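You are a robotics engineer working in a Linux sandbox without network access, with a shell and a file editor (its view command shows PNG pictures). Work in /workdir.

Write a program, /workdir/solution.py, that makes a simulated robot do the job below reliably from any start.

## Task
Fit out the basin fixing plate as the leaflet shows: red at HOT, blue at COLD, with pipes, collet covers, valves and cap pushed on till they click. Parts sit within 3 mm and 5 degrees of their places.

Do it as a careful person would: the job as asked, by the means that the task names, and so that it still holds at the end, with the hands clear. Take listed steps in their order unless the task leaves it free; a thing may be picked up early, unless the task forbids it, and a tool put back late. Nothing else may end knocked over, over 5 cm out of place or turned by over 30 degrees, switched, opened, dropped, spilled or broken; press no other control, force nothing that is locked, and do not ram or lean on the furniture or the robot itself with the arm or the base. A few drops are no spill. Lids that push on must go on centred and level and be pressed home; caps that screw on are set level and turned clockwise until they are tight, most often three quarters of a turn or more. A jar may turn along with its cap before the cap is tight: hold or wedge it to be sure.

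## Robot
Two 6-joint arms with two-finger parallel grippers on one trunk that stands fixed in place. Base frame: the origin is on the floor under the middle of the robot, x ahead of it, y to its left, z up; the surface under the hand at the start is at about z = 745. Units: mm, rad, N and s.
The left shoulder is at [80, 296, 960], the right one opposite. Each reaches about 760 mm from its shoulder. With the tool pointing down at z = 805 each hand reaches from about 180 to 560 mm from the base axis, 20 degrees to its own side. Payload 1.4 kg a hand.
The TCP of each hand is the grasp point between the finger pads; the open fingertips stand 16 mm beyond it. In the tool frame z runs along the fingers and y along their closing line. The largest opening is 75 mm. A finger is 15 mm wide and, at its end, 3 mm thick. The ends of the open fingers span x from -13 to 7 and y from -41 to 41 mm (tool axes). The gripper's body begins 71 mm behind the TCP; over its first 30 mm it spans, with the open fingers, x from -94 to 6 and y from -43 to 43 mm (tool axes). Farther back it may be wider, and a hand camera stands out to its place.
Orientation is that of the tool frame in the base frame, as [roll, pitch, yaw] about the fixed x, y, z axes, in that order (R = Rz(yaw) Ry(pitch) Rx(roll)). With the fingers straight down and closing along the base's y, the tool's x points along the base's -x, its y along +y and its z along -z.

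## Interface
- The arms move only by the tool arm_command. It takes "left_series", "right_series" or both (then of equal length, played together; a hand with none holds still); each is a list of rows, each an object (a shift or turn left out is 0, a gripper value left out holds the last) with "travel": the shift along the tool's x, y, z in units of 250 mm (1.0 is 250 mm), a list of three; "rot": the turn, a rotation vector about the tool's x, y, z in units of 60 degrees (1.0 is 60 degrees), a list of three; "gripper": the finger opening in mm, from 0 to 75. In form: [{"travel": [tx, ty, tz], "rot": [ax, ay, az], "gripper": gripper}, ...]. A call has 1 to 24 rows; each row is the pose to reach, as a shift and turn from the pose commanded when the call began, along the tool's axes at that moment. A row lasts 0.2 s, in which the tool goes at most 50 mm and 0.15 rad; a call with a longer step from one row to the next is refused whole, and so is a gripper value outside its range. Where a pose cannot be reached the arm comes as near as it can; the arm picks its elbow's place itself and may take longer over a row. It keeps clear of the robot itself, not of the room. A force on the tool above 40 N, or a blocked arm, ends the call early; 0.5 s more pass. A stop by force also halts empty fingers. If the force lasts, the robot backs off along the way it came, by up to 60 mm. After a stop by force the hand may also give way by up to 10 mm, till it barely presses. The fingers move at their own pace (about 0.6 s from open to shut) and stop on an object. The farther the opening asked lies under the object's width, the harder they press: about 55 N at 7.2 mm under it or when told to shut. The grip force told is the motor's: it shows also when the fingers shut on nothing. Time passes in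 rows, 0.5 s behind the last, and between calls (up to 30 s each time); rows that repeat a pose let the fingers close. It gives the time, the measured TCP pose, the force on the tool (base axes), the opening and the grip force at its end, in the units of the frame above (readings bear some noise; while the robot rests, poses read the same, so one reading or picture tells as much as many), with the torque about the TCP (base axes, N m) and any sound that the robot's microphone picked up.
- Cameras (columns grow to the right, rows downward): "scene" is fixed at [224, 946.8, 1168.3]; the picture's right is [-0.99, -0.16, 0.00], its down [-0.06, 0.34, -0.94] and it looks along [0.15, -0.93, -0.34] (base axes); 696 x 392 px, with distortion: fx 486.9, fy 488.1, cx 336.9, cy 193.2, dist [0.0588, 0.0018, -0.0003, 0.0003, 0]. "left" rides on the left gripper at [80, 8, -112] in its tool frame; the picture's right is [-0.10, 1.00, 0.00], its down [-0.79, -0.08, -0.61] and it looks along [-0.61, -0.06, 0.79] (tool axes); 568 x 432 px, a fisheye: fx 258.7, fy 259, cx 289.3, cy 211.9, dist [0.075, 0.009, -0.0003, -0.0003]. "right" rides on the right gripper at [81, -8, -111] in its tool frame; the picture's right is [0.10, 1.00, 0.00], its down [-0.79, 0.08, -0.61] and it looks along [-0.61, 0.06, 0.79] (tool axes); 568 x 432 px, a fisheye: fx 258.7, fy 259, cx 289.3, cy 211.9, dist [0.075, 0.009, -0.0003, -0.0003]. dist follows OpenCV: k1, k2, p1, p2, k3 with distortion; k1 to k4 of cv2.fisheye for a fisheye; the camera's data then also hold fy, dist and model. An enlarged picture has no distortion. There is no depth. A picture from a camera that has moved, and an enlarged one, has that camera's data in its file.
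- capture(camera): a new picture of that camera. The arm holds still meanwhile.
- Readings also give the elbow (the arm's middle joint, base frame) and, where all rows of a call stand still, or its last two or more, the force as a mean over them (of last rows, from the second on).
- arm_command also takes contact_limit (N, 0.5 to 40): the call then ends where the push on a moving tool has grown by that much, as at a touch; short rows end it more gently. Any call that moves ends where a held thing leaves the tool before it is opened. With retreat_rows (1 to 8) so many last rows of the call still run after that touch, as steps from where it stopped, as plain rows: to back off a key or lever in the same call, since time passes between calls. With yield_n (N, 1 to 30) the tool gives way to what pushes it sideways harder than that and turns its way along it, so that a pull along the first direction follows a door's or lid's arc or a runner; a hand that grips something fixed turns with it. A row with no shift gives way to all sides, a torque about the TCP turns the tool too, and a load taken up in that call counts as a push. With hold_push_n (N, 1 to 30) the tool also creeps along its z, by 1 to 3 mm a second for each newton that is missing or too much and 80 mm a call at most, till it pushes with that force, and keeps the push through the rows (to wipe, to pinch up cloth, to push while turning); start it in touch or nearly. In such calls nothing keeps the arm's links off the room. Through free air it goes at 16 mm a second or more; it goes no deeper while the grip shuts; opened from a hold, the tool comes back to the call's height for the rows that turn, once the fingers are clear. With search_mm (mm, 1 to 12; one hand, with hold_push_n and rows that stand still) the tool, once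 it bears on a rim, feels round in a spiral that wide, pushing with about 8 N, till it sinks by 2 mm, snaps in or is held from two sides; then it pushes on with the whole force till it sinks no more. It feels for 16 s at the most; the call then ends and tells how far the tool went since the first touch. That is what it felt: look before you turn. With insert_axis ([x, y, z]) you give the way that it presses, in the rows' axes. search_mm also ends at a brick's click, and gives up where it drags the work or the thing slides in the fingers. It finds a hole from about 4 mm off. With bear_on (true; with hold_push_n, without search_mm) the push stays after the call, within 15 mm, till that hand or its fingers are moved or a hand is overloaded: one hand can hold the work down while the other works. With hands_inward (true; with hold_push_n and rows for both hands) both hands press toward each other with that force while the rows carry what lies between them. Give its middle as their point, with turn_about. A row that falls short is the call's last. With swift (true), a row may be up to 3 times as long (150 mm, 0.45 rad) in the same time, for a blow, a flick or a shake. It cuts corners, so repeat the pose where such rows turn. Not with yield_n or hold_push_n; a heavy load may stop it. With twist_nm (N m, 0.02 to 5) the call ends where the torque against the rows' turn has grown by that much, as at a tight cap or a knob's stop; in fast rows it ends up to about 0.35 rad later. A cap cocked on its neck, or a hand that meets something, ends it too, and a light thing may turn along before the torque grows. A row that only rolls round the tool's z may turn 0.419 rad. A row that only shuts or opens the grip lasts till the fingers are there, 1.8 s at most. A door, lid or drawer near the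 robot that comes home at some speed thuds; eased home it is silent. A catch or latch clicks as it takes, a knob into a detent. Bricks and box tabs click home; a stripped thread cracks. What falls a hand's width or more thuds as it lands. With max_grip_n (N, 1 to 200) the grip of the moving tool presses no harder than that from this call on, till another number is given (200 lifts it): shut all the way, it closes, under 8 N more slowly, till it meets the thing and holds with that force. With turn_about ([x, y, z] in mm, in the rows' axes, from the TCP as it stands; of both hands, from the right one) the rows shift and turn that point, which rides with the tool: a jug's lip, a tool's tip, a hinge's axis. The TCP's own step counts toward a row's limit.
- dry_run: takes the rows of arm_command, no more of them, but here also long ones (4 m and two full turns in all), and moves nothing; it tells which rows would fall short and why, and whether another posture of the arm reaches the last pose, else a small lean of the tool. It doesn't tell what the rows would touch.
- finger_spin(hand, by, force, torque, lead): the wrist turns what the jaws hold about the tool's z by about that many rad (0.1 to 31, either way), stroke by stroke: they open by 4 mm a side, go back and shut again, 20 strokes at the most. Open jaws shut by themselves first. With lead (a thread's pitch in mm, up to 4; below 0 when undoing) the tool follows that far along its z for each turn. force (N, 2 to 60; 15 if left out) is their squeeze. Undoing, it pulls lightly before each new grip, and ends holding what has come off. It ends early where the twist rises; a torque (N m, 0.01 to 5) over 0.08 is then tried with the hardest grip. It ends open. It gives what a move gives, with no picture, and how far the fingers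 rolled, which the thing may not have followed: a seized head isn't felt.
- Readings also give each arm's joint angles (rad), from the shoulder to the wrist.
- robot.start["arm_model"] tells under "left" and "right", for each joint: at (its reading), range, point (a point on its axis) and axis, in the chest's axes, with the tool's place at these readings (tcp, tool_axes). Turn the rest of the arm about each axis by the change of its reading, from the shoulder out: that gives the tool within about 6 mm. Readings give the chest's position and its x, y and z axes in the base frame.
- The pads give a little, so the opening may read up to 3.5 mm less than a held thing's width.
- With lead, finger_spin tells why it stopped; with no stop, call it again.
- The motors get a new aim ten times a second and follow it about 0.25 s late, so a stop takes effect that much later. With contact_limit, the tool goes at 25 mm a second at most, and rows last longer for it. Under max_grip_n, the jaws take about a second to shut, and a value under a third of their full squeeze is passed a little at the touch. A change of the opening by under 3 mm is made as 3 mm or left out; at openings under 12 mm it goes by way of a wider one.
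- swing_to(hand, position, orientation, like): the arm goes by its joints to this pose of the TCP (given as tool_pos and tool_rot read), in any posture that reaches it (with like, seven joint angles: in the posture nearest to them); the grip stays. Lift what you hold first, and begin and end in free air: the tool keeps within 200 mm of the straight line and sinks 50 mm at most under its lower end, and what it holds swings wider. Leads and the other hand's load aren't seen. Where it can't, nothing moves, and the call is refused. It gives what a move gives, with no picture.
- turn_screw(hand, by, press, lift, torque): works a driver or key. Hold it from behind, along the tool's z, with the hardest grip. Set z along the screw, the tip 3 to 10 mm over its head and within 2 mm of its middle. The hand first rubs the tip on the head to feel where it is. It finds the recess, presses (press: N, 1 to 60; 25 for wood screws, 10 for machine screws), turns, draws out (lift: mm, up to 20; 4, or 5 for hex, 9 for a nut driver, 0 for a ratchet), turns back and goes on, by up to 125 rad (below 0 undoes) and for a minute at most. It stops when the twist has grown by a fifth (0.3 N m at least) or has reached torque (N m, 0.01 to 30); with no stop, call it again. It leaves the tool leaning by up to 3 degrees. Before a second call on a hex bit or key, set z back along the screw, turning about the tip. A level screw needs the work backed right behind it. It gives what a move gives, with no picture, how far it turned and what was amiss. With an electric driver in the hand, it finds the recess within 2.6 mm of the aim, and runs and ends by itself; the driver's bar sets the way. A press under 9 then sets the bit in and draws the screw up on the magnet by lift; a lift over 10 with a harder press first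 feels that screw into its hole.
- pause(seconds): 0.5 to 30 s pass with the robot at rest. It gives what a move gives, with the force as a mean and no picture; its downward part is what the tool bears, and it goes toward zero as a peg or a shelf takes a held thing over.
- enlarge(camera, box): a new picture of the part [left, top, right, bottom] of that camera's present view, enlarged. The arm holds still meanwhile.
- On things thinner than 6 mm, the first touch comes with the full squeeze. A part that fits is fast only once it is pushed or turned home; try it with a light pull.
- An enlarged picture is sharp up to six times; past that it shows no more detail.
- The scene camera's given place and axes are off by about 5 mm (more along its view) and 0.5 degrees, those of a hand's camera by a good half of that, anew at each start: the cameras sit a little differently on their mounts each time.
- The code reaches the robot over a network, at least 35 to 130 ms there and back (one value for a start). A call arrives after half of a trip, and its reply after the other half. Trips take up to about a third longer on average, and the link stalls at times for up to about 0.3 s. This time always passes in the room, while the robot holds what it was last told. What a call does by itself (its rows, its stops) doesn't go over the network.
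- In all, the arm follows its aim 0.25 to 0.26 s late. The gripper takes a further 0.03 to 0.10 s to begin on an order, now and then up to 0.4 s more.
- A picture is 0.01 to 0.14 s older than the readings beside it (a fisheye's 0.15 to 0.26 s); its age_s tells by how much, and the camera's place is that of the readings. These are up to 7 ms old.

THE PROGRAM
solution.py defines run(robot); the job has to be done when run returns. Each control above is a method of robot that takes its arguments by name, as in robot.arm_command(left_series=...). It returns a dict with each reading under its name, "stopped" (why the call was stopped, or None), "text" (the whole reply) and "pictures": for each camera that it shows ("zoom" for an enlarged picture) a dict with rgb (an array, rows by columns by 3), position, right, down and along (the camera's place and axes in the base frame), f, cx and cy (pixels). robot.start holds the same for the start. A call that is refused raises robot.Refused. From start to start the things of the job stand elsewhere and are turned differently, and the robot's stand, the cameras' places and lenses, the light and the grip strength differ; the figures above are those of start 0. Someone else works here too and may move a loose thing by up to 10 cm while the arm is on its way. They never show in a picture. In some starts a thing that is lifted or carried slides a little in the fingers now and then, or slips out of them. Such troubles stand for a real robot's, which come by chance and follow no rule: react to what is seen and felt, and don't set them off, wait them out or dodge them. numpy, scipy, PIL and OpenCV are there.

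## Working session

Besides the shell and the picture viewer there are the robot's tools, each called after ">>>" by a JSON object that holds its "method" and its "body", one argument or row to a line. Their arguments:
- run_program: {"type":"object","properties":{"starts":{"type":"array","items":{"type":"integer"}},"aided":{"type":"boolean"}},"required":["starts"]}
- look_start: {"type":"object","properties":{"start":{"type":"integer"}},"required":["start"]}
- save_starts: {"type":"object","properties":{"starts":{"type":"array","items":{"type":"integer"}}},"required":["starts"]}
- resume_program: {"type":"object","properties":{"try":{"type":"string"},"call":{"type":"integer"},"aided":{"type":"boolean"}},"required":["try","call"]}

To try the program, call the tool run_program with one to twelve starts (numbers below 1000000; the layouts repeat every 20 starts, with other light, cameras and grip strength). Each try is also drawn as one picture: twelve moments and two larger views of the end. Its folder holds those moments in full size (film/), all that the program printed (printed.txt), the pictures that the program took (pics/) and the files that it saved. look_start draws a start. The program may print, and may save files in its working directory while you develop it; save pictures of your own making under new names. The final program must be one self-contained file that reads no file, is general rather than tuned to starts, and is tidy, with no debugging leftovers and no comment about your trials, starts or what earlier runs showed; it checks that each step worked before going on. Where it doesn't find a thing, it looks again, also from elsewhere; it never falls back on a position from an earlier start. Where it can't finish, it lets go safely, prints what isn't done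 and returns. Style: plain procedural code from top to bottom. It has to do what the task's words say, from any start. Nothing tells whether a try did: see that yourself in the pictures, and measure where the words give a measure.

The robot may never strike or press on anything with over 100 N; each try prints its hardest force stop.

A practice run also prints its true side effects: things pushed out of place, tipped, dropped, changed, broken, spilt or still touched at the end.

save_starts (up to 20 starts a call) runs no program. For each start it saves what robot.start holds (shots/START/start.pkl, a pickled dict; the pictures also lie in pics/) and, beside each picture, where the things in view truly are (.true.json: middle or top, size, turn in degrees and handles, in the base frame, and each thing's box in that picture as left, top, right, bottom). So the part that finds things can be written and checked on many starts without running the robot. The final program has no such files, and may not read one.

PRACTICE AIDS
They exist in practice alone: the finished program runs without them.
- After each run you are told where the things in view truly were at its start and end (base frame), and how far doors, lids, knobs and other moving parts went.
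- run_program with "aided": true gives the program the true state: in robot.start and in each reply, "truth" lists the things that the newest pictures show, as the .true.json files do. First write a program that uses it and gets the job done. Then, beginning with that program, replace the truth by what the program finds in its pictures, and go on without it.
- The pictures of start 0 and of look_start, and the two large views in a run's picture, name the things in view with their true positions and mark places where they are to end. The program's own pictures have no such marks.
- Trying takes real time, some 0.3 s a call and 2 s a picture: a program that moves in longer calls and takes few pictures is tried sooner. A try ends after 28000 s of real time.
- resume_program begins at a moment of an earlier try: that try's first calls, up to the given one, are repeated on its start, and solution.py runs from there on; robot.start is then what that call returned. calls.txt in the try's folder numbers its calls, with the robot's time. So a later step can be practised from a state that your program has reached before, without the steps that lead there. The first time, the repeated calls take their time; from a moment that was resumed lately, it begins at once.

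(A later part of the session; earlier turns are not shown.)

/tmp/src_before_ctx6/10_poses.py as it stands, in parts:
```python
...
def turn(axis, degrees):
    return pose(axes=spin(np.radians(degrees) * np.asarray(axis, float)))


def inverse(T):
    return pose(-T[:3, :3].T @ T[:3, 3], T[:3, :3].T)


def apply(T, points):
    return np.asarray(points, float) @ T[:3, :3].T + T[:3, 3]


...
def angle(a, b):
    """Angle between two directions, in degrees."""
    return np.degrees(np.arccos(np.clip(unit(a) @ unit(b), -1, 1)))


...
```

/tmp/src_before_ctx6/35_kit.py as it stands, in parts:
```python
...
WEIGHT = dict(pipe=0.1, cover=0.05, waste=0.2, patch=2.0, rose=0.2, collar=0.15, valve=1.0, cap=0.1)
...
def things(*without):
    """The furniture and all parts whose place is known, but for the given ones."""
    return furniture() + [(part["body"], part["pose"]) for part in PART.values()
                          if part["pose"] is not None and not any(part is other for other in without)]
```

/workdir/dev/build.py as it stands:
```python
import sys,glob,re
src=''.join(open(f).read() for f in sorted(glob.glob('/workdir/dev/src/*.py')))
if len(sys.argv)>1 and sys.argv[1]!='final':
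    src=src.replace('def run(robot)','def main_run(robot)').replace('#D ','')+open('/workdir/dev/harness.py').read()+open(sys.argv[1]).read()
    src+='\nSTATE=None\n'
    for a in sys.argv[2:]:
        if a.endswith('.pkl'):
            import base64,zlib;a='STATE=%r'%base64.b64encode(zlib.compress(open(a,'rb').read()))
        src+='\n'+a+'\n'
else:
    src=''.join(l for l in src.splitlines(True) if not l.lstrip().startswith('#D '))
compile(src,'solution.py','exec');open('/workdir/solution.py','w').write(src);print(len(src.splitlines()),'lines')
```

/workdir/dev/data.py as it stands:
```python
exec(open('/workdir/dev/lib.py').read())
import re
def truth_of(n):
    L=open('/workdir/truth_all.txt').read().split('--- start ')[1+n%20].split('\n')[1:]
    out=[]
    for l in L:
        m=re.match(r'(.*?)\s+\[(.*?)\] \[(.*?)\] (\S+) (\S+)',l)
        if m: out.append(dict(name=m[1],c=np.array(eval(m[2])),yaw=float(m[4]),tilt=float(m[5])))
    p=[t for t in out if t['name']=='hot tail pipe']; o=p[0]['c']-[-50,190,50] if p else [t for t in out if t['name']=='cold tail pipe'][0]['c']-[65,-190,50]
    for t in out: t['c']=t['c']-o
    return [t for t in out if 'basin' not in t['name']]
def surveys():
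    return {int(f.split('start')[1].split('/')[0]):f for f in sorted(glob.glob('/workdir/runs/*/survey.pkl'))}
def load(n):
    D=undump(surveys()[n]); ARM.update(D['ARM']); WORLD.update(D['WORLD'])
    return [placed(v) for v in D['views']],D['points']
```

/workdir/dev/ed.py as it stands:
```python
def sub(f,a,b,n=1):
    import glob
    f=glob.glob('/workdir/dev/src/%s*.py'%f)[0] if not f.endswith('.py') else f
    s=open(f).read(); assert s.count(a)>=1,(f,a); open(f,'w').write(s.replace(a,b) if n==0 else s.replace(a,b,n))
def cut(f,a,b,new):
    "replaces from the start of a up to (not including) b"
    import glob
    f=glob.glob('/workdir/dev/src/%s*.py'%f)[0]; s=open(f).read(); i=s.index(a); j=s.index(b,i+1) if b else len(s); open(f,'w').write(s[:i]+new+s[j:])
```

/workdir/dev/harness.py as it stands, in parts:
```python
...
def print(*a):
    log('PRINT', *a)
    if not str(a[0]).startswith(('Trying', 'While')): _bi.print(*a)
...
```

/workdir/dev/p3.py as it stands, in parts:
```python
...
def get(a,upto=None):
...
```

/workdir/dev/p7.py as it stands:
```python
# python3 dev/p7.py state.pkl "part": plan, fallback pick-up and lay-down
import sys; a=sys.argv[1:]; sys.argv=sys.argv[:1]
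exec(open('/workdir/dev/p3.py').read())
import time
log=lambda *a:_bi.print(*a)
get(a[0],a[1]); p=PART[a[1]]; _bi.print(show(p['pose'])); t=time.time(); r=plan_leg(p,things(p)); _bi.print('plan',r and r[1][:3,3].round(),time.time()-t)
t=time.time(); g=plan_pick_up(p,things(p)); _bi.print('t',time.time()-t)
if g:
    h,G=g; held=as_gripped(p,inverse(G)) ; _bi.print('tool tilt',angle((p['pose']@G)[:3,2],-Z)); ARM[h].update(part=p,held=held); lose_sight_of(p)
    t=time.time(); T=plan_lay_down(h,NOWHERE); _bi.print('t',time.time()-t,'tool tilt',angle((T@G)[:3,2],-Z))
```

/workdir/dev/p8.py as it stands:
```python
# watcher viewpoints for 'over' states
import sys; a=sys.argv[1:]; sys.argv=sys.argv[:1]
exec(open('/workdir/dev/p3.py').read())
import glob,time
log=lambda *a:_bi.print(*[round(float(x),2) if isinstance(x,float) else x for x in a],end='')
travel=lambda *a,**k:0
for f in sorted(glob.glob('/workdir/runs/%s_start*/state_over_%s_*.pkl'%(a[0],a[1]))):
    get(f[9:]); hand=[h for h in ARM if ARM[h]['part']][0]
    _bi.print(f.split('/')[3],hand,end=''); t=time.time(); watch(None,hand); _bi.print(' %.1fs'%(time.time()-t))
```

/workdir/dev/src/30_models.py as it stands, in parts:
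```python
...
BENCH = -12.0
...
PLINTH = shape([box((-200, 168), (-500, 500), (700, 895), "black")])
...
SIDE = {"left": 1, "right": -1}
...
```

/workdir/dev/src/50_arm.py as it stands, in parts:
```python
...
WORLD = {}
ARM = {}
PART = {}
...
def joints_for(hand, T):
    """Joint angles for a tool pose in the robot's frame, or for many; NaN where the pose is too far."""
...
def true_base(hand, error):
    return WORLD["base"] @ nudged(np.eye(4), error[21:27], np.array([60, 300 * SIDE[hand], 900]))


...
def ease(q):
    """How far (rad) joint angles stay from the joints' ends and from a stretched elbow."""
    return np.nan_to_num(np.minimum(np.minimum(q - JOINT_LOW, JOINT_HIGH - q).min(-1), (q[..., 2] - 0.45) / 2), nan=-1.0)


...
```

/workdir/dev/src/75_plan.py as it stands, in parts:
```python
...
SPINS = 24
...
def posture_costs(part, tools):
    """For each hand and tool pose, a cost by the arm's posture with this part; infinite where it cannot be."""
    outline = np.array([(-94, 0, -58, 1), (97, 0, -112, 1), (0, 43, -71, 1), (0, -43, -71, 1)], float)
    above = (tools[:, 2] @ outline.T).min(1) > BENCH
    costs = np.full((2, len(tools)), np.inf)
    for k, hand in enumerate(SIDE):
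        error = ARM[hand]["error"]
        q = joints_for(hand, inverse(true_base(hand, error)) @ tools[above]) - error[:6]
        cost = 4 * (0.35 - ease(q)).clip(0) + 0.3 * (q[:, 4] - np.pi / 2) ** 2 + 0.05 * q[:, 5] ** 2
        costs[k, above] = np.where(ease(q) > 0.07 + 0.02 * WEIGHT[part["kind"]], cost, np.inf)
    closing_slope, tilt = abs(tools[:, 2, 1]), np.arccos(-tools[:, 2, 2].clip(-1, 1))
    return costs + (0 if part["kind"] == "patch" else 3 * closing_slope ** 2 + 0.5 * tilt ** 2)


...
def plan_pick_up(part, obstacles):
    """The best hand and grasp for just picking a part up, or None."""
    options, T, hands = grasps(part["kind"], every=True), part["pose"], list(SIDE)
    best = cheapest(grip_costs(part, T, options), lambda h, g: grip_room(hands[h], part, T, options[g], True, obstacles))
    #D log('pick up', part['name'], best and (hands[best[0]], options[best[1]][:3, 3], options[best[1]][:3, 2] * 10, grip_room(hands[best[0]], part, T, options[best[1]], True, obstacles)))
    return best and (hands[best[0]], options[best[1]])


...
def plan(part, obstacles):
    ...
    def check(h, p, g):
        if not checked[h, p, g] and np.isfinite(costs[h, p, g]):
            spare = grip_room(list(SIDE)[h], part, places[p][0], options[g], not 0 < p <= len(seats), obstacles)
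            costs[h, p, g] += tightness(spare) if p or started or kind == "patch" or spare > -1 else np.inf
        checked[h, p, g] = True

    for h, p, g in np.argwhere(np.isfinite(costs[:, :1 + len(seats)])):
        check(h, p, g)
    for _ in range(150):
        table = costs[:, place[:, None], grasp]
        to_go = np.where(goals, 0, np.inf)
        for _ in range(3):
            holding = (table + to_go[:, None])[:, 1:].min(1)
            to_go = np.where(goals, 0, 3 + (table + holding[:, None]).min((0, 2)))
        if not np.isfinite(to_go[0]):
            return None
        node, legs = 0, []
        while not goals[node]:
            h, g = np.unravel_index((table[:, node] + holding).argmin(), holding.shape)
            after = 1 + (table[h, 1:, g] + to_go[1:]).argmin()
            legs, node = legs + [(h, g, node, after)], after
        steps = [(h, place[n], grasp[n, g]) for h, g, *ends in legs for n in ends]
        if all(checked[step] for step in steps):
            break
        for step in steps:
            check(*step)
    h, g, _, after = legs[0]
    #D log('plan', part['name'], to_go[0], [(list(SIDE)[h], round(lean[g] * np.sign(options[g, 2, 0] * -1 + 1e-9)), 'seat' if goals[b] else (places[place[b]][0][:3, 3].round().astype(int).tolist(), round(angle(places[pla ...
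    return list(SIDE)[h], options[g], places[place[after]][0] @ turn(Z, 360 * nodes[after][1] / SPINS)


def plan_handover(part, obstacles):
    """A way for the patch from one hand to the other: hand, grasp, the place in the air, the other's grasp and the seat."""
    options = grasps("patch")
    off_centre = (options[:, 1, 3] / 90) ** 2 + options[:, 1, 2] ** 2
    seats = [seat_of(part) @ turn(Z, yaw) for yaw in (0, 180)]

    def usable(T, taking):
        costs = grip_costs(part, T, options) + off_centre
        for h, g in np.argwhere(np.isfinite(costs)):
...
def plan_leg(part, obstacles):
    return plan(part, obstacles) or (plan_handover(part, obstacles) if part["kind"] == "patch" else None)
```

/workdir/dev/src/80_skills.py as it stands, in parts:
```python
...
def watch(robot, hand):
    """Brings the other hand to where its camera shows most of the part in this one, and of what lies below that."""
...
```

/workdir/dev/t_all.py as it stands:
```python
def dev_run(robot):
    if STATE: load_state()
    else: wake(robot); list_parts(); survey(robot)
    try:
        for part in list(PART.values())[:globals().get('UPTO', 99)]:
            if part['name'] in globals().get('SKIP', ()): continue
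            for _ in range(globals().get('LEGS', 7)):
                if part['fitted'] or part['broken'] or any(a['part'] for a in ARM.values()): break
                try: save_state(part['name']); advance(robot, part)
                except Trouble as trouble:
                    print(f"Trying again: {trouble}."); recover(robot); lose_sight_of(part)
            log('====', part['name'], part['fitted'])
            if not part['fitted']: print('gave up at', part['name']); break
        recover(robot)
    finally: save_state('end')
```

```bash
cd /workdir && cat > /tmp/e2.py <<'EOF'
exec(open('/workdir/dev/ed.py').read())
cut('75','    outline = np.array','    closing_slope','''    outline = np.array([(-94, 0, -58, 1), (97, 0, -112, 1), (0, 43, -71, 1), (0, -43, -71, 1), (-44, 0, -200, 1), (-125, 0, -200, 1)], float)
    ahead, above = inverse(WORLD["base"])[0] @ tools @ outline.T, tools[:, 2] @ outline.T
    plinth = apply(WORLD["base"], PLINTH["corners"])[:, 2].max()
    clear = (above > np.where(ahead > PLINTH["corners"][:, 0].max(), BENCH, plinth)).all(1)
    costs = np.full((2, len(tools)), np.inf)
    for k, hand in enumerate(SIDE):
        error = ARM[hand]["error"]
        q = joints_for(hand, inverse(true_base(hand, error)) @ tools[clear]) - error[:6]
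        cost = 4 * (0.35 - ease(q)).clip(0) + 0.3 * (q[:, 4] - np.pi / 2) ** 2 + 0.05 * q[:, 5] ** 2
        costs[k, clear] = np.where(ease(q) > 0.07 + 0.02 * WEIGHT[part["kind"]], cost, np.inf)
''')
cut('75','''        if all(checked[step] for step in steps):''','def plan_handover','''        if all(checked[step] for step in steps):
            h, g, _, after = legs[0]
            #D log('plan', part['name'], to_go[0], [(list(SIDE)[h], round(lean[g] * np.sign(options[g, 2, 0] * -1 + 1e-9)), 'seat' if goals[b] else (places[place[b]][0][:3, 3].round().astype(int).tolist(), round(angle(places[place[b]][0][:3, 2], Z)))) for h, g, a, b in legs], 'spots', len(places), 'rounds', rounds)
            return list(SIDE)[h], options[g], places[place[after]][0] @ turn(Z, 360 * nodes[after][1] / SPINS)
        for step in steps:
            check(*step)
        #D rounds += 1
    return None


''')
sub('75','    for _ in range(150):\n','    #D rounds = 0\n    for _ in range(150):\n')
sub('/workdir/dev/lib.py','XXXX','XXXX') if 0 else 0
EOF
python3 /tmp/e2.py; cat dev/lib.py | head -20; cat > dev/p9.py <<'EOF'
# plan every saved leg-start state of a run: python3 dev/p9.py RUN pattern
import sys; a=sys.argv[1:]; sys.argv=sys.argv[:1]
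exec(open('/workdir/dev/p3.py').read())
import glob,time
log=lambda *a:_bi.print(*[round(float(x),2) if isinstance(x,float) else x for x in a],end='')
for f in sorted(glob.glob('/workdir/runs/%s_start*/state_%s_[0-9]*.pkl'%(a[0],a[1]))):
    get(f[9:]); name=f.split('state_')[1].rsplit('_',1)[0].replace('_',' ')
    if name not in PART or PART[name]['pose'] is None: continue
    p=PART[name]; _bi.print(f[18:].replace('/state',''),end=' '); t=time.time(); r=plan_leg(p,things(p)) or plan_pick_up(p,things(p)); _bi.print(' %.1fs'%(time.time()-t),flush=True)
EOF
(python3 dev/p9.py 023 "waste_pipe" > /tmp/a.txt &) ; python3 dev/p9.py 023 "*valve" | cut -c1-190; cut -c1-190 /tmp/a.txt
```

```text
import glob,json,pickle,sys,os
import numpy as np, cv2
np.set_printoptions(precision=2,suppress=True,linewidth=200)
for _f in sorted(glob.glob('/workdir/dev/src/*.py')): exec(compile(open(_f).read().replace('#D ',''),_f,'exec'))
def loadpic(f):
    c=json.load(open(f[:-4]+'.json'));c={k:(np.array(v) if isinstance(v,list) else v) for k,v in c.items()};c['rgb']=cv2.imread(f)[...,::-1].copy();return c
def overlay(view,things,scale=1,others=(),col=(0,255,0),im=None):
    if im is None:
        im=cv2.resize(view['rgb'][...,::-1],None,fx=scale,fy=scale,interpolation=cv2.INTER_CUBIC)
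        im=(255*(im/255.)**0.8).astype(np.uint8)
    for k,(b,T) in enumerate(things):
        i=visible_edges(view,b,T,[t for j,t in enumerate(things) if j!=k]+list(others),most=3000)
        if len(i):
            for u,v in (project(view,apply(T,b['points'][i]))+.5)*scale-.5:
                im[int(round(v)),int(round(u))]=col
    return im
def montage(ims,cols,out='/tmp/m.png',size=None):
    if size: ims=[cv2.resize(i,(size,int(size*i.shape[0]/i.shape[1])),interpolation=cv2.INTER_AREA) for i in ims]
    h=max(i.shape[0] for i in ims);w=max(i.shape[1] for i in ims);M=np.zeros(((len(ims)+cols-1)//cols*h,cols*w,3),np.uint8)
    for k,i in enumerate(ims): M[k//cols*h:k//cols*h+i.shape[0],k%cols*w:k%cols*w+i.shape[1]]=i
start42_blue_valve_370.pkl plan blue valve 4.67 [('right', 38, 'seat')] spots 37 rounds 0 2.8s
start42_red_valve_323.pkl plan red valve 8.98 [('left', -52, ([-214, 186, -12], 0)), ('left', 38, 'seat')] spots 827 rounds 3 2.6s
start42_red_valve_341.pkl plan red valve 4.56 [('left', 38, 'seat')] spots 35 rounds 0 4.3s
start47_blue_valve_420.pkl plan blue valve 7.1 [('right', 45, 'seat')] spots 652 rounds 0 2.4s
start47_red_valve_343.pkl plan red valve 13.99 [('left', -75, ([-237, -181, 1], 85)), ('right', 52, ([-232, 151, -12], 0)), ('left', 30, 'seat')] spots 602 rounds 76 5.4s
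start47_red_valve_364.pkl plan red valve 7.81 [('right', 52, ([-232, 151, -12], 0)), ('left', 30, 'seat')] spots 602 rounds 12 2.8s
start47_red_valve_370.pkl plan red valve 7.81 [('right', 53, ([-251, 90, -12], 0)), ('left', 30, 'seat')] spots 602 rounds 7 3.0s
start47_red_valve_387.pkl plan red valve 4.16 [('left', 30, 'seat')] spots 26 rounds 0 5.8s
start49_blue_valve_427.pkl plan blue valve 8.66 [('right', -60, ([-119, -402, 0], 0)), ('right', 30, 'seat')] spots 627 rounds 14 2.8s
start49_blue_valve_447.pkl plan blue valve 4.13 [('right', 30, 'seat')] spots 27 rounds 0 4.2s
start49_red_valve_373.pkl plan red valve 9.57 [('left', 68, ([-112, 338, 0], 0)), ('left', 30, 'seat')] spots 602 rounds 6 2.2s
start49_red_valve_395.pkl plan red valve 4.66 [('left', 30, 'seat')] spots 26 rounds 0 5.0s
start50_blue_valve_463.pkl plan blue valve 7.81 [('right', -45, ([-233, -173, -12], 0)), ('right', 23, 'seat')] spots 652 rounds 4 2.7s
start50_blue_valve_480.pkl plan blue valve 4.08 [('right', 23, 'seat')] spots 28 rounds 0 3.9s
start50_red_valve_392.pkl pick up red valve ('left', array([ -0. , -10.4,  52.6]), array([0. , 9.9, 1.3]), np.float64(-1.3886282501470717)) 2.5s
start50_red_valve_397.pkl plan red valve 14.76 [('left', -97, ([-56, 391, 13], 85)), ('left', -38, ([-230, 127, -12], 0)), ('left', 30, 'seat')] spots 627 rounds 40 4.4s
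start50_red_valve_414.pkl plan red valve 7.83 [('left', -38, ([-230, 127, -12], 0)), ('left', 30, 'seat')] spots 627 rounds 8 2.7s
start50_red_valve_434.pkl plan red valve 4.19 [('left', 30, 'seat')] spots 27 rounds 0 5.5s
start51_blue_valve_432.pkl plan blue valve 8.55 [('right', 68, ([-50, -403, 0], 0)), ('right', 23, 'seat')] spots 627 rounds 9 2.6s
start51_blue_valve_448.pkl plan blue valve 10.01 [('right', 68, ([-50, -403, 0], 0)), ('right', 23, 'seat')] spots 627 rounds 24 2.8s
start51_blue_valve_451.pkl pick up blue valve None 2.1s
start51_blue_valve_463.pkl plan blue valve 10.89 [('right', 90, ([-236, -374, 1], 85)), ('right', 45, 'seat')] spots 627 rounds 78 5.9s
start51_blue_valve_483.pkl plan blue valve 5.49 [('right', 45, 'seat')] spots 627 rounds 0 2.1s
start51_red_valve_368.pkl plan red valve 8.29 [('left', 60, ([-37, 297, 0], 0)), ('left', 30, 'seat')] spots 577 rounds 1 1.7s
start51_red_valve_397.pkl plan red valve 4.46 [('left', 30, 'seat')] spots 25 rounds 0 4.6s
start52_blue_valve_473.pkl plan blue valve 8.35 [('right', -45, ([-251, -189, -12], 0)), ('right', 30, 'seat')] spots 677 rounds 1 2.7s
start52_blue_valve_498.pkl plan blue valve 4.47 [('right', 30, 'seat')] spots 29 rounds 0 4.4s
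start52_red_valve_401.pkl plan red valve 8.07 [('left', 60, ([-39, 286, 0], 0)), ('left', 30, 'seat')] spots 652 rounds 1 2.2s
start52_red_valve_436.pkl plan red valve 4.39 [('left', 30, 'seat')] spots 28 rounds 0 5.3s
start53_blue_valve_446.pkl plan blue valve 8.8 [('right', -38, ([-207, -281, -12], 0)), ('left', 38, 'seat')] spots 752 rounds 2 1.4s
start53_blue_valve_465.pkl plan blue valve 5.03 [('left', 38, 'seat')] spots 32 rounds 0 4.1s
start53_red_valve_384.pkl plan red valve 9.44 [('left', 60, ([-207, -121, -12], 0)), ('left', 30, 'seat')] spots 727 rounds 16 2.5s
start53_red_valve_406.pkl plan red valve 4.51 [('left', 30, 'seat')] spots 31 rounds 0 5.7s
start55_blue_valve_417.pkl plan blue valve 4.15 [('right', 23, 'seat')] spots 28 rounds 0 3.9s
start55_red_valve_368.pkl plan red valve 9.31 [('left', 68, ([-60, 347, 0], 0)), ('left', 30, 'seat')] spots 627 rounds 3 2.5s
start55_red_valve_389.pkl plan red valve 4.45 [('left', 30, 'seat')] spots 27 rounds 0 4.6s
start42_waste_pipe_170.pkl plan waste pipe 5.32 [('right', 38, 'seat')] spots 31 rounds 0 9.7s
start46_waste_pipe_174.pkl pick up waste pipe ('right', array([-7.4,  0. , 72.6]), array([7.1, 0. , 7.1]), np.float64(2.4968401241129055)) 22.8s
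start46_waste_pipe_177.pkl pick up waste pipe ('right', array([-7.4,  0. , 72.6]), array([7.1, 0. , 7.1]), np.float64(2.4972626593694134)) 8.2s
start46_waste_pipe_190.pkl pick up waste pipe ('right', array([-7.4,  0. , 72.6]), array([7.1, 0. , 7.1]), np.float64(2.497178176221569)) 7.9s
start46_waste_pipe_219.pkl pick up waste pipe ('right', array([-10.4,   0. ,  17.4]), array([ 9.9,  0. , -1.3]), np.float64(2.5353157269099924)) 38.3s
start47_waste_pipe_162.pkl plan waste pipe 12.87 [('right', -90, ([-96, -289, 16], 90)), ('right', 45, 'seat')] spots 262 rounds 109 21.6s
start47_waste_pipe_180.pkl plan waste pipe 5.81 [('right', 45, 'seat')] spots 262 rounds 0 16.1s
```

```bash
cd /workdir && python3 dev/build.py dev/t_all.py LEGS=12
```

```text
2239 lines
```

>>> {"method": "run_program", "body": {
  "starts": [56,57,58,59,60,61,63,64,65,66,68,74]
}}

```text
start 56: the program ran to its end; ended at 1276 s after 504 calls; force stops 0; side effects: none; picture: runs/024_start56/film.png
truly, at the start (base frame, mm): chrome pipe rose middle [477.0, 386.0, 763.0], turned 116.0 degrees; chrome pipe rose middle [393.0, 83.0, 763.0], turned 148.0 degrees; moisture board patch middle [590.0, 410.0, 779.0], turned -90.0 degrees; waste pipe collar middle [496.0, -275.0, 762.0], turned 157.0 degrees; hot tail pipe middle [480.0, 310.0, 807.0], turned -90.0 degrees; hot collet cover middle [358.0, -131.0, 756.0], turned -43.0 degrees; hot stop valve middle [339.0, 362.0, 762.0], turned 99.0 degrees; cold tail pipe middle [595.0, -70.0, 807.0], turned -90.0 degrees; cold collet cover middle [415.0, 310.0, 762.0], turned -90.0 degrees; cold stop valve middle [512.0, -206.0, 774.0], turned -28.0 degrees; waste tail pipe middle [567.0, -184.0, 772.0], turned -133.0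 degrees; waste test cap middle [596.0, -291.0, 767.0], turned -48.0 degrees; basin fixing plate middle [530.0, 120.0, 798.0], turned -90.0 degrees; basin tails board middle [510.0, 120.0, 762.0], turned -90.0 degrees
truly, at the end (base frame, mm): chrome pipe rose middle [530.0, 50.0, 839.0], turned 92.0 degrees; chrome pipe rose middle [529.0, 189.0, 839.0], turned 162.0 degrees; moisture board patch middle [529.0, 120.0, 827.0], turned 90.0 degrees; waste pipe collar middle [530.0, 119.0, 839.0], turned -162.0 degrees; hot tail pipe middle [530.0, 190.0, 833.0], turned -98.0 degrees; hot stop valve middle [524.0, 190.0, 892.0], turned -90.0 degrees; cold tail pipe middle [530.0, 50.0, 833.0], turned -85.0 degrees; cold stop valve middle [524.0, 50.0, 892.0], turned -91.0 degrees; waste tail pipe middle [530.0, 120.0, 828.0], turned -119.0 degrees; waste test cap middle [530.0, 120.0, 864.0], turned -38.0 degrees

start 57: the program ran to its end; ended at 1473 s after 602 calls; force stops 0; side effects: none; picture: runs/024_start57/film.png
truly, at the start (base frame, mm): chrome pipe rose middle [507.0, 312.0, 763.0], turned 140.0 degrees; chrome pipe rose middle [422.0, -110.0, 763.0], turned -81.0 degrees; moisture board patch middle [640.0, 260.0, 779.0], turned -90.0 degrees; waste pipe collar middle [496.0, -233.0, 762.0], turned 0.0 degrees; hot tail pipe middle [530.0, 160.0, 807.0], turned -90.0 degrees; hot collet cover middle [441.0, -303.0, 762.0], turned -4.0 degrees; hot stop valve middle [459.0, 240.0, 788.0], turned -90.0 degrees; cold tail pipe middle [645.0, -220.0, 807.0], turned -90.0 degrees; cold collet cover middle [296.0, 40.0, 750.0], turned -33.0 degrees; cold stop valve middle [534.0, -365.0, 788.0], turned -90.0 degrees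; waste tail pipe middle [630.0, -295.0, 802.0], turned -90.0 degrees; waste test cap middle [652.0, -393.0, 767.0], turned -152.0 degrees
truly, at the end (base frame, mm): chrome pipe rose middle [442.0, 382.0, 763.0], turned 171.0 degrees; chrome pipe rose middle [580.0, 40.0, 839.0], turned -28.0 degrees; moisture board patch middle [579.0, -30.0, 827.0], turned 90.0 degrees; waste pipe collar middle [496.0, -233.0, 762.0], turned 0.0 degrees; hot tail pipe middle [579.0, 40.0, 833.0], turned -105.0 degrees; hot stop valve middle [459.0, 240.0, 788.0], turned -90.0 degrees; cold tail pipe middle [580.0, -100.0, 833.0], turned -61.0 degrees; cold stop valve middle [534.0, -365.0, 788.0], turned -90.0 degrees; waste tail pipe middle [580.0, -30.0, 828.0], turned -72.0 degrees; waste test cap middle [652.0, -393.0, 767.0], turned -152.0 degrees
gave up at cold rose

start 58: the program ran to its end; ended at 1265 s after 527 calls; force stops 0; side effects: none; picture: runs/024_start58/film.png
truly, at the start (base frame, mm): chrome pipe rose middle [461.0, 464.0, 763.0], turned 149.0 degrees; chrome pipe rose middle [379.0, -5.0, 763.0], turned -43.0 degrees; moisture board patch middle [590.0, 410.0, 779.0], turned -90.0 degrees; waste pipe collar middle [471.0, -83.0, 762.0], turned -103.0 degrees; hot tail pipe middle [480.0, 310.0, 807.0], turned -90.0 degrees; hot collet cover middle [305.0, -138.0, 750.0], turned -29.0 degrees; hot stop valve middle [296.0, 407.0, 759.0], turned -29.0 degrees; cold tail pipe middle [595.0, -70.0, 807.0], turned -90.0 degrees; cold collet cover middle [257.0, 293.0, 750.0], turned 140.0 degrees; cold stop valve middle [484.0, -215.0, 788.0], turned -90.0 degrees; waste tail pipe middle [571.0, -190.0, 773.0], turned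 -109.0 degrees; waste test cap middle [564.0, -313.0, 767.0], turned -79.0 degrees; basin fixing plate middle [530.0, 120.0, 798.0], turned -90.0 degrees; basin tails board middle [510.0, 120.0, 762.0], turned -90.0 degrees
truly, at the end (base frame, mm): chrome pipe rose middle [530.0, 50.0, 839.0], turned 121.0 degrees; chrome pipe rose middle [530.0, 189.0, 839.0], turned 5.0 degrees; moisture board patch middle [530.0, 120.0, 827.0], turned 90.0 degrees; waste pipe collar middle [530.0, 120.0, 839.0], turned -75.0 degrees; hot tail pipe middle [530.0, 190.0, 833.0], turned -94.0 degrees; hot collet cover middle [530.0, 190.0, 812.0], turned 36.0 degrees; hot stop valve middle [524.0, 190.0, 892.0], turned -90.0 degrees; cold tail pipe middle [530.0, 50.0, 833.0], turned -82.0 degrees; cold collet cover middle [530.0, 50.0, 812.0], turned 173.0 degrees; cold stop valve middle [524.0, 50.0, 892.0], turned -89.0 degrees; waste tail pipe middle [530.0, 120.0, 828.0], turned -121.0 degrees; waste test cap middle [530.0, 120.0, 864.0], turned -65.0 degrees

start 59: the program ran to its end; ended at 1549 s after 672 calls; force stops 0; side effects: none; picture: runs/024_start59/film.png
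truly, at the start (base frame, mm): chrome pipe rose middle [490.0, 465.0, 763.0], turned 9.0 degrees; chrome pipe rose middle [428.0, 46.0, 763.0], turned -59.0 degrees; moisture board patch middle [640.0, 410.0, 779.0], turned -90.0 degrees; waste pipe collar middle [507.0, -78.0, 762.0], turned 169.0 degrees; hot tail pipe middle [530.0, 310.0, 807.0], turned -90.0 degrees; hot collet cover middle [415.0, -199.0, 759.0], turned -134.0 degrees; hot stop valve middle [455.0, 350.0, 771.0], turned 174.0 degrees; cold tail pipe middle [645.0, -70.0, 807.0], turned -90.0 degrees; cold collet cover middle [318.0, 240.0, 750.0], turned -57.0 degrees; cold stop valve middle [519.0, -230.0, 771.0], turned 89.0 degrees; waste tail pipe middle [663.0, -165.0, 773.0], turned 131.0 degrees; waste test cap middle [620.0, -308.0, 767.0], turned 93.0 degrees; basin tails board middle [560.0, 120.0, 762.0], turned -90.0 degrees; basin fixing plate middle [580.0, 120.0, 798.0], turned -90.0 degrees
truly, at the end (base frame, mm): chrome pipe rose middle [580.0, 49.0, 839.0], turned -26.0 degrees; chrome pipe rose middle [581.0, 189.0, 839.0], turned -16.0 degrees; moisture board patch middle [580.0, 120.0, 827.0], turned 90.0 degrees; waste pipe collar middle [581.0, 119.0, 839.0], turned -177.0 degrees; hot tail pipe middle [581.0, 189.0, 833.0], turned -120.0 degrees; hot collet cover middle [581.0, 189.0, 812.0], turned -141.0 degrees; hot stop valve middle [575.0, 189.0, 892.0], turned -90.0 degrees; cold tail pipe middle [581.0, 49.0, 833.0], turned -96.0 degrees; cold collet cover middle [581.0, 49.0, 812.0], turned -51.0 degrees; cold stop valve middle [575.0, 49.0, 892.0], turned -91.0 degrees; waste tail pipe middle [581.0, 119.0, 828.0], turned 140.0 degrees; waste test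 cap middle [581.0, 119.0, 864.0], turned 148.0 degrees

start 60: the program ran to its end; ended at 1340 s after 560 calls; force stops 0; side effects: none; picture: runs/024_start60/film.png
truly, at the start (base frame, mm): chrome pipe rose middle [493.0, 310.0, 763.0], turned -81.0 degrees; chrome pipe rose middle [408.0, 193.0, 763.0], turned -177.0 degrees; moisture board patch middle [590.0, 360.0, 779.0], turned -90.0 degrees; waste pipe collar middle [441.0, -110.0, 762.0], turned 96.0 degrees; hot tail pipe middle [480.0, 260.0, 807.0], turned -90.0 degrees; hot collet cover middle [461.0, -200.0, 762.0], turned -144.0 degrees; hot stop valve middle [347.0, 352.0, 763.0], turned -94.0 degrees; cold tail pipe middle [595.0, -120.0, 807.0], turned -90.0 degrees; cold collet cover middle [298.0, 201.0, 750.0], turned -66.0 degrees; cold stop valve middle [504.0, -308.0, 771.0], turned -58.0 degrees; waste tail pipe middle [608.0, -161.0, 773.0], turned -116.0 degrees; waste test cap middle [567.0, -249.0, 767.0], turned 144.0 degrees; basin fixing plate middle [530.0, 70.0, 798.0], turned -90.0 degrees; basin tails board middle [510.0, 70.0, 762.0], turned -90.0 degrees
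truly, at the end (base frame, mm): chrome pipe rose middle [530.0, 0.0, 839.0], turned -123.0 degrees; chrome pipe rose middle [529.0, 139.0, 839.0], turned -163.0 degrees; moisture board patch middle [530.0, 70.0, 827.0], turned 90.0 degrees; waste pipe collar middle [530.0, 69.0, 839.0], turned 134.0 degrees; hot stop valve middle [524.0, 140.0, 892.0], turned -90.0 degrees; cold stop valve middle [524.0, 0.0, 892.0], turned -89.0 degrees; waste test cap middle [530.0, 70.0, 864.0], turned 112.0 degrees

start 61: the program ran to its end; ended at 1173 s after 511 calls; force stops 0; side effects: none; picture: runs/024_start61/film.png
truly, at the start (base frame, mm): chrome pipe rose middle [512.0, 410.0, 763.0], turned -112.0 degrees; chrome pipe rose middle [305.0, -56.0, 751.0], turned 20.0 degrees; moisture board patch middle [590.0, 360.0, 779.0], turned -90.0 degrees; waste pipe collar middle [504.0, -352.0, 762.0], turned -78.0 degrees; hot tail pipe middle [480.0, 260.0, 807.0], turned -90.0 degrees; hot collet cover middle [286.0, -170.0, 750.0], turned -173.0 degrees; hot stop valve middle [328.0, 361.0, 759.0], turned 82.0 degrees; cold tail pipe middle [595.0, -120.0, 807.0], turned -90.0 degrees; cold collet cover middle [294.0, 114.0, 750.0], turned 73.0 degrees; cold stop valve middle [472.0, -291.0, 771.0], turned -119.0 degrees; waste tail pipe middle [580.0, -195.0, 802.0], turned -90.0 degrees; waste test cap middle [591.0, -318.0, 767.0], turned -85.0 degrees; basin fixing plate middle [530.0, 70.0, 798.0], turned -90.0 degrees; basin tails board middle [510.0, 70.0, 762.0], turned -90.0 degrees
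truly, at the end (base frame, mm): chrome pipe rose middle [530.0, 139.0, 839.0], turned -123.0 degrees; chrome pipe rose middle [530.0, 0.0, 839.0], turned -12.0 degrees; moisture board patch middle [530.0, 70.0, 827.0], turned 90.0 degrees; waste pipe collar middle [530.0, 70.0, 839.0], turned -20.0 degrees; hot tail pipe middle [530.0, 140.0, 833.0], turned -104.0 degrees; hot collet cover middle [530.0, 140.0, 812.0], turned -112.0 degrees; hot stop valve middle [524.0, 140.0, 892.0], turned -90.0 degrees; cold tail pipe middle [530.0, 0.0, 833.0], turned -85.0 degrees; cold collet cover middle [530.0, 0.0, 812.0], turned 53.0 degrees; cold stop valve middle [524.0, 0.0, 892.0], turned -88.0 degrees; waste tail pipe middle [530.0, 70.0, 828.0], turned -69.0 degrees; waste test cap middle [530.0, 70.0, 864.0], turned -79.0 degrees

start 63: the program ran to its end; ended at 1274 s after 428 calls; force stops 0; side effects: none; picture: runs/024_start63/film.png
truly, at the start (base frame, mm): chrome pipe rose middle [454.0, 275.0, 763.0], turned 65.0 degrees; chrome pipe rose middle [396.0, -166.0, 763.0], turned 75.0 degrees; moisture board patch middle [590.0, 260.0, 779.0], turned -90.0 degrees; waste pipe collar middle [542.0, -227.0, 762.0], turned -5.0 degrees; hot tail pipe middle [480.0, 160.0, 807.0], turned -90.0 degrees; hot collet cover middle [382.0, -344.0, 762.0], turned 36.0 degrees; hot stop valve middle [316.0, 244.0, 759.0], turned 94.0 degrees; cold tail pipe middle [595.0, -220.0, 807.0], turned -90.0 degrees; cold collet cover middle [338.0, 56.0, 750.0], turned 178.0 degrees; cold stop valve middle [490.0, -400.0, 771.0], turned 98.0 degrees; waste tail pipe middle [605.0, -330.0, 773.0], turned 46.0 degrees; waste test cap middle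 [614.0, -394.0, 767.0], turned -155.0 degrees; basin fixing plate middle [530.0, -30.0, 798.0], turned -90.0 degrees; basin tails board middle [510.0, -30.0, 762.0], turned -90.0 degrees
truly, at the end (base frame, mm): chrome pipe rose middle [454.0, 275.0, 763.0], turned 65.0 degrees; chrome pipe rose middle [396.0, -166.0, 763.0], turned 75.0 degrees; moisture board patch middle [590.0, 260.0, 779.0], turned -90.0 degrees; waste pipe collar middle [542.0, -227.0, 762.0], turned -5.0 degrees; hot tail pipe middle [530.0, 40.0, 833.0], turned -83.0 degrees; hot collet cover middle [530.0, 40.0, 812.0], turned 69.0 degrees; hot stop valve middle [316.0, 244.0, 759.0], turned 94.0 degrees; cold tail pipe middle [530.0, -100.0, 833.0], turned -76.0 degrees; cold collet cover middle [530.0, -100.0, 812.0], turned 135.0 degrees; cold stop valve middle [490.0, -400.0, 771.0], turned 98.0 degrees; waste tail pipe middle [260.0, -453.0, 761.0], turned 60.0 degrees; waste test cap middle [614.0, -394.0, 767.0], turned -155.0 degrees
gave up at waste pipe

start 64: the program ran to its end; ended at 931 s after 369 calls; force stops 0; side effects: none; picture: runs/024_start64/film.png
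truly, at the start (base frame, mm): chrome pipe rose middle [504.0, 352.0, 763.0], turned -163.0 degrees; chrome pipe rose middle [327.0, 28.0, 751.0], turned 166.0 degrees; moisture board patch middle [640.0, 310.0, 779.0], turned -90.0 degrees; waste pipe collar middle [449.0, -181.0, 762.0], turned 122.0 degrees; hot tail pipe middle [530.0, 210.0, 807.0], turned -90.0 degrees; hot collet cover middle [474.0, -298.0, 762.0], turned 141.0 degrees; hot stop valve middle [420.0, 263.0, 769.0], turned -134.0 degrees; cold tail pipe middle [645.0, -170.0, 807.0], turned -90.0 degrees; cold collet cover middle [336.0, 113.0, 750.0], turned 170.0 degrees; cold stop valve middle [534.0, -315.0, 788.0], turned -90.0 degrees; waste tail pipe middle [670.0, -281.0, 773.0], turned -80.0 degrees; waste test cap middle [615.0, -351.0, 767.0], turned -50.0 degrees; basin tails board middle [560.0, 20.0, 762.0], turned -90.0 degrees; basin fixing plate middle [580.0, 20.0, 798.0], turned -90.0 degrees
truly, at the end (base frame, mm): chrome pipe rose middle [504.0, 352.0, 763.0], turned -163.0 degrees; chrome pipe rose middle [327.0, 28.0, 751.0], turned 166.0 degrees; moisture board patch middle [640.0, 310.0, 779.0], turned -90.0 degrees; waste pipe collar middle [449.0, -181.0, 762.0], turned 122.0 degrees; hot tail pipe middle [580.0, 90.0, 833.0], turned -103.0 degrees; hot collet cover middle [316.0, -434.0, 750.0], turned 50.0 degrees; hot stop valve middle [420.0, 263.0, 769.0], turned -123.0 degrees; cold tail pipe middle [579.0, -50.0, 833.0], turned -80.0 degrees; cold collet cover middle [336.0, 113.0, 750.0], turned 170.0 degrees; cold stop valve middle [534.0, -315.0, 788.0], turned -90.0 degrees; waste tail pipe middle [672.0, -285.0, 773.0], turned -67.0 degrees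; waste test cap middle [615.0, -351.0, 767.0], turned -50.0 degrees
gave up at red collet cover

start 65: the program ran to its end; ended at 1100 s after 483 calls; force stops 0; side effects: none; picture: runs/024_start65/film.png
truly, at the start (base frame, mm): chrome pipe rose middle [502.0, 301.0, 763.0], turned 2.0 degrees; chrome pipe rose middle [336.0, 15.0, 751.0], turned 62.0 degrees; moisture board patch middle [640.0, 260.0, 779.0], turned -90.0 degrees; waste pipe collar middle [525.0, -215.0, 762.0], turned -104.0 degrees; hot tail pipe middle [530.0, 160.0, 807.0], turned -90.0 degrees; hot collet cover middle [334.0, -335.0, 750.0], turned -57.0 degrees; hot stop valve middle [391.0, 240.0, 759.0], turned -11.0 degrees; cold tail pipe middle [645.0, -220.0, 807.0], turned -90.0 degrees; cold collet cover middle [414.0, 124.0, 758.0], turned 128.0 degrees; cold stop valve middle [532.0, -480.0, 766.0], turned -91.0 degrees; waste tail pipe middle [630.0, -295.0, 802.0], turned -90.0 degrees; waste test cap middle [607.0, -367.0, 767.0], turned 100.0 degrees
truly, at the end (base frame, mm): chrome pipe rose middle [579.0, 40.0, 839.0], turned -8.0 degrees; chrome pipe rose middle [580.0, -100.0, 839.0], turned 13.0 degrees; moisture board patch middle [580.0, -30.0, 827.0], turned -90.0 degrees; waste pipe collar middle [580.0, -30.0, 839.0], turned -112.0 degrees; hot tail pipe middle [579.0, 40.0, 833.0], turned -98.0 degrees; hot collet cover middle [579.0, 40.0, 812.0], turned 24.0 degrees; hot stop valve middle [573.0, 40.0, 892.0], turned -91.0 degrees; cold tail pipe middle [580.0, -100.0, 833.0], turned -64.0 degrees; cold collet cover middle [580.0, -100.0, 812.0], turned -7.0 degrees; cold stop valve middle [574.0, -100.0, 892.0],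 turned -90.0 degrees; waste tail pipe middle [580.0, -30.0, 828.0], turned -60.0 degrees; waste test cap middle [580.0, -30.0, 864.0], turned 104.0 degrees

start 66: the program ran to its end; ended at 1355 s after 439 calls; force stops 0; side effects: none; picture: runs/024_start66/film.png
truly, at the start (base frame, mm): chrome pipe rose middle [524.0, 361.0, 763.0], turned 26.0 degrees; chrome pipe rose middle [447.0, -66.0, 763.0], turned 44.0 degrees; moisture board patch middle [640.0, 310.0, 779.0], turned -90.0 degrees; waste pipe collar middle [549.0, -192.0, 762.0], turned -8.0 degrees; hot tail pipe middle [530.0, 210.0, 807.0], turned -90.0 degrees; hot collet cover middle [458.0, -219.0, 762.0], turned -146.0 degrees; hot stop valve middle [378.0, 249.0, 759.0], turned 169.0 degrees; cold tail pipe middle [645.0, -170.0, 807.0], turned -90.0 degrees; cold collet cover middle [462.0, 174.0, 762.0], turned -93.0 degrees; cold stop valve middle [569.0, -379.0, 771.0], turned -7.0 degrees; waste tail pipe middle [649.0, -213.0, 773.0], turned 60.0 degrees; waste test cap middle [663.0, -306.0, 767.0], turned -170.0 degrees; basin tails board middle [560.0, 20.0, 762.0], turned -90.0 degrees; basin fixing plate middle [580.0, 20.0, 798.0], turned -90.0 degrees
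truly, at the end (base frame, mm): chrome pipe rose middle [524.0, 361.0, 763.0], turned 26.0 degrees; chrome pipe rose middle [447.0, -66.0, 763.0], turned 44.0 degrees; moisture board patch middle [640.0, 310.0, 779.0], turned -90.0 degrees; waste pipe collar middle [549.0, -192.0, 762.0], turned -8.0 degrees; hot tail pipe middle [579.0, 90.0, 833.0], turned -107.0 degrees; hot collet cover middle [579.0, 90.0, 812.0], turned -85.0 degrees; hot stop valve middle [378.0, 249.0, 759.0], turned 169.0 degrees; cold tail pipe middle [580.0, -50.0, 833.0], turned -68.0 degrees; cold collet cover middle [580.0, -50.0, 812.0], turned -106.0 degrees; cold stop valve middle [569.0, -379.0, 771.0], turned -7.0 degrees; waste tail pipe middle [309.0, -321.0, 761.0], turned -88.0 degrees; waste test cap middle [663.0, -306.0, 767.0], turned -170.0 degrees
gave up at waste pipe

start 68: the program ran to its end; ended at 1400 s after 451 calls; force stops 0; side effects: none; picture: runs/024_start68/film.png
truly, at the start (base frame, mm): chrome pipe rose middle [470.0, 503.0, 763.0], turned -56.0 degrees; chrome pipe rose middle [355.0, -46.0, 758.0], turned 96.0 degrees; moisture board patch middle [590.0, 410.0, 779.0], turned -90.0 degrees; waste pipe collar middle [467.0, -286.0, 762.0], turned 92.0 degrees; hot tail pipe middle [480.0, 310.0, 807.0], turned -90.0 degrees; hot collet cover middle [432.0, -112.0, 762.0], turned 121.0 degrees; hot stop valve middle [403.0, 365.0, 771.0], turned 28.0 degrees; cold tail pipe middle [595.0, -70.0, 807.0], turned -90.0 degrees; cold collet cover middle [281.0, 183.0, 750.0], turned 167.0 degrees; cold stop valve middle [484.0, -215.0, 788.0], turned -90.0 degrees; waste tail pipe middle [550.0, -195.0, 773.0], turned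 -153.0 degrees; waste test cap middle [573.0, -300.0, 767.0], turned -150.0 degrees; basin fixing plate middle [530.0, 120.0, 798.0], turned -90.0 degrees; basin tails board middle [510.0, 120.0, 762.0], turned -90.0 degrees
truly, at the end (base frame, mm): chrome pipe rose middle [470.0, 503.0, 763.0], turned -56.0 degrees; chrome pipe rose middle [355.0, -46.0, 758.0], turned 96.0 degrees; moisture board patch middle [590.0, 410.0, 779.0], turned -90.0 degrees; waste pipe collar middle [467.0, -286.0, 762.0], turned 92.0 degrees; hot tail pipe middle [530.0, 190.0, 833.0], turned -101.0 degrees; hot collet cover middle [530.0, 190.0, 812.0], turned 174.0 degrees; hot stop valve middle [403.0, 365.0, 771.0], turned 28.0 degrees; cold tail pipe middle [530.0, 50.0, 833.0], turned -89.0 degrees; cold collet cover middle [530.0, 50.0, 812.0], turned -135.0 degrees; cold stop valve middle [484.0, -215.0, 788.0], turned -90.0 degrees; waste tail pipe middle [343.0, -203.0, 761.0], turned 165.0 degrees; waste test cap middle [573.0, -300.0, 767.0], turned -150.0 degrees
gave up at waste pipe

start 74: the program ran to its end; ended at 1261 s after 512 calls; force stops 0; side effects: none; picture: runs/024_start74/film.png
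truly, at the start (base frame, mm): chrome pipe rose middle [447.0, 411.0, 763.0], turned -168.0 degrees; chrome pipe rose middle [295.0, -74.0, 751.0], turned 62.0 degrees; moisture board patch middle [590.0, 360.0, 779.0], turned -90.0 degrees; waste pipe collar middle [658.0, -244.0, 760.0], turned -25.0 degrees; hot tail pipe middle [480.0, 260.0, 807.0], turned -90.0 degrees; hot collet cover middle [343.0, -170.0, 750.0], turned -136.0 degrees; hot stop valve middle [310.0, 325.0, 759.0], turned -156.0 degrees; cold tail pipe middle [595.0, -120.0, 807.0], turned -90.0 degrees; cold collet cover middle [274.0, 185.0, 750.0], turned -126.0 degrees; cold stop valve middle [485.0, -344.0, 771.0], turned -143.0 degrees; waste tail pipe middle [613.0, -163.0, 773.0], turned 40.0 degrees; waste test cap middle [562.0, -286.0, 767.0], turned -36.0 degrees; basin fixing plate middle [530.0, 70.0, 798.0], turned -90.0 degrees; basin tails board middle [510.0, 70.0, 762.0], turned -90.0 degrees
truly, at the end (base frame, mm): chrome pipe rose middle [529.0, 140.0, 839.0], turned 167.0 degrees; chrome pipe rose middle [530.0, 0.0, 839.0], turned 85.0 degrees; moisture board patch middle [530.0, 71.0, 827.0], turned 90.0 degrees; waste pipe collar middle [530.0, 69.0, 839.0], turned 66.0 degrees; hot tail pipe middle [530.0, 140.0, 833.0], turned -104.0 degrees; hot collet cover middle [530.0, 140.0, 812.0], turned -113.0 degrees; hot stop valve middle [524.0, 140.0, 892.0], turned -90.0 degrees; cold tail pipe middle [530.0, 0.0, 833.0], turned -80.0 degrees; cold collet cover middle [530.0, 0.0, 812.0], turned -158.0 degrees; cold stop valve middle [524.0, 0.0, 892.0], turned -89.0 degrees; waste tail pipe middle [530.0, 70.0, 828.0], turned -27.0 degrees; waste test cap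 middle [530.0, 70.0, 864.0], turned -30.0 degrees
```

```bash
cd /workdir && python3 dev/sm.py 024 | cut -c1-900
```

```text
-- 56 repi@50: l15t!h | blpi@80: r38t!h | recoco@109: l23t!h | blcoco@137: l23t!h | wapi@161: r105> r45t!h | pa@212: Htth | horo@277: l15th | coro@302: l30S l30th | co@332: r45th | reva@360: l-90> l-38> l23t!h | blva@420: r68> l30t!h | ca@469: r45t!h  | end 504
-- 57 repi@49: l30tt!h | blpi@100: r38t!h | recoco@131: r45t!h | blcoco@157: r30t!h | wapi@193: r38t!h | pa@224: HS Htth | horo@294: l38th | coro@None:SSSSSSSSSSSS FAIL <601 gave up at cold rose> | end 602
-- 58 repi@49: l15t!h | blpi@83: r38t!h | recoco@117: l15t!h | blcoco@150: l23t!h | wapi@179: r112>S r112> r45t!h | pa@239: HS Htth | horo@314: l15th | coro@341: l30th | co@367: l30th | reva@397: l52> l23t!h | blva@455: r38t!h | ca@491: r45t!h  | end 527
-- 59 repi@49: l30t!h | blpi@81: r45t!h | recoco@142:S l23t!h | blcoco@168: l38tP{202 stopped in row 6 (left hand): the arm }PhhhhS l38!h | wapi@241: r-38> l30t!h | pa@304: Htth | horo@383: l30th | coro@412: l38th | co@440: l38th | reva@467: l60> l30t!h | blva@547:S r68> l45t!h | ca@631:S l45t!h  | end 672
-- 60 repi@49: l23t!h | blpi@76: r38t!h | recoco@107: l45t!h | blcoco@135: r30t!h | wapi@171: r120> r45t!h | pa@217: Htth | horo@276: l30th | coro@301: l38th | co@328: l38th | reva@368: l-90>S l-90> l-38> l23tt!h | blva@468: r-38> r38t!h | ca@530: r45t!h  | end 560
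-- 61 repi@49: l23t!h | blpi@82: r30t!h | recoco@110: l23t!h | blcoco@140: r30t!h | wapi@179: r38t!h | pa@207: Htth | horo@284: l23th | coro@321: r30th | co@349: r45th | reva@378: l68> l23t!h | blva@439: r-38t!h | ca@475: r45t!h  | end 511
-- 63 repi@49: l23t!h | blpi@81: r30t!h | recoco@110: r38t!h | blcoco@134: r23t!h | wapi@None:SSSSSSSSSSSS FAIL <427 gave up at waste pipe> | end 428
-- 64 repi@49: l38t!h | blpi@75: r38t!h | recoco@None:SSSSSSSSSSSS FAIL <368 gave up at red collet cover> | end 369
-- 65 repi@49: l30t!h | blpi@76: r38t!h | recoco@114: r45t!h | blcoco@145: r30 r30t!h | wapi@181: r38t!h | pa@218: l90tth | horo@268: l38th | coro@300: r38th | co@334: r45th | reva@356: r-38> l38t!h | blva@406: r-30> r38t!h | ca@449: r38t!h  | end 483
-- 66 repi@49: l30t!h | blpi@79: r38t!h | recoco@106: l45t!h | blcoco@142: r38t!h | wapi@None:SSSSSSSSSSSS FAIL <438 gave up at waste pipe> | end 439
-- 68 repi@49: l15t!h | blpi@78: r38t!h | recoco@117: l23t!h | blcoco@146: l23S l23t!h | wapi@None:SSSSSSSSSSSS FAIL <450 gave up at waste pipe> | end 451
-- 74 repi@49: l23t!h | blpi@72: r38t!h | recoco@102: l23t!h | blcoco@137: r30t!h | wapi@167: r-38> l23t!h | pa@213: Htth | horo@279: l23th | coro@304: l30th | co@358:S l38th | reva@388: l45> l23t!h | blva@436: r-45> r38t!h | ca@481: r45t!h  | end 512
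```

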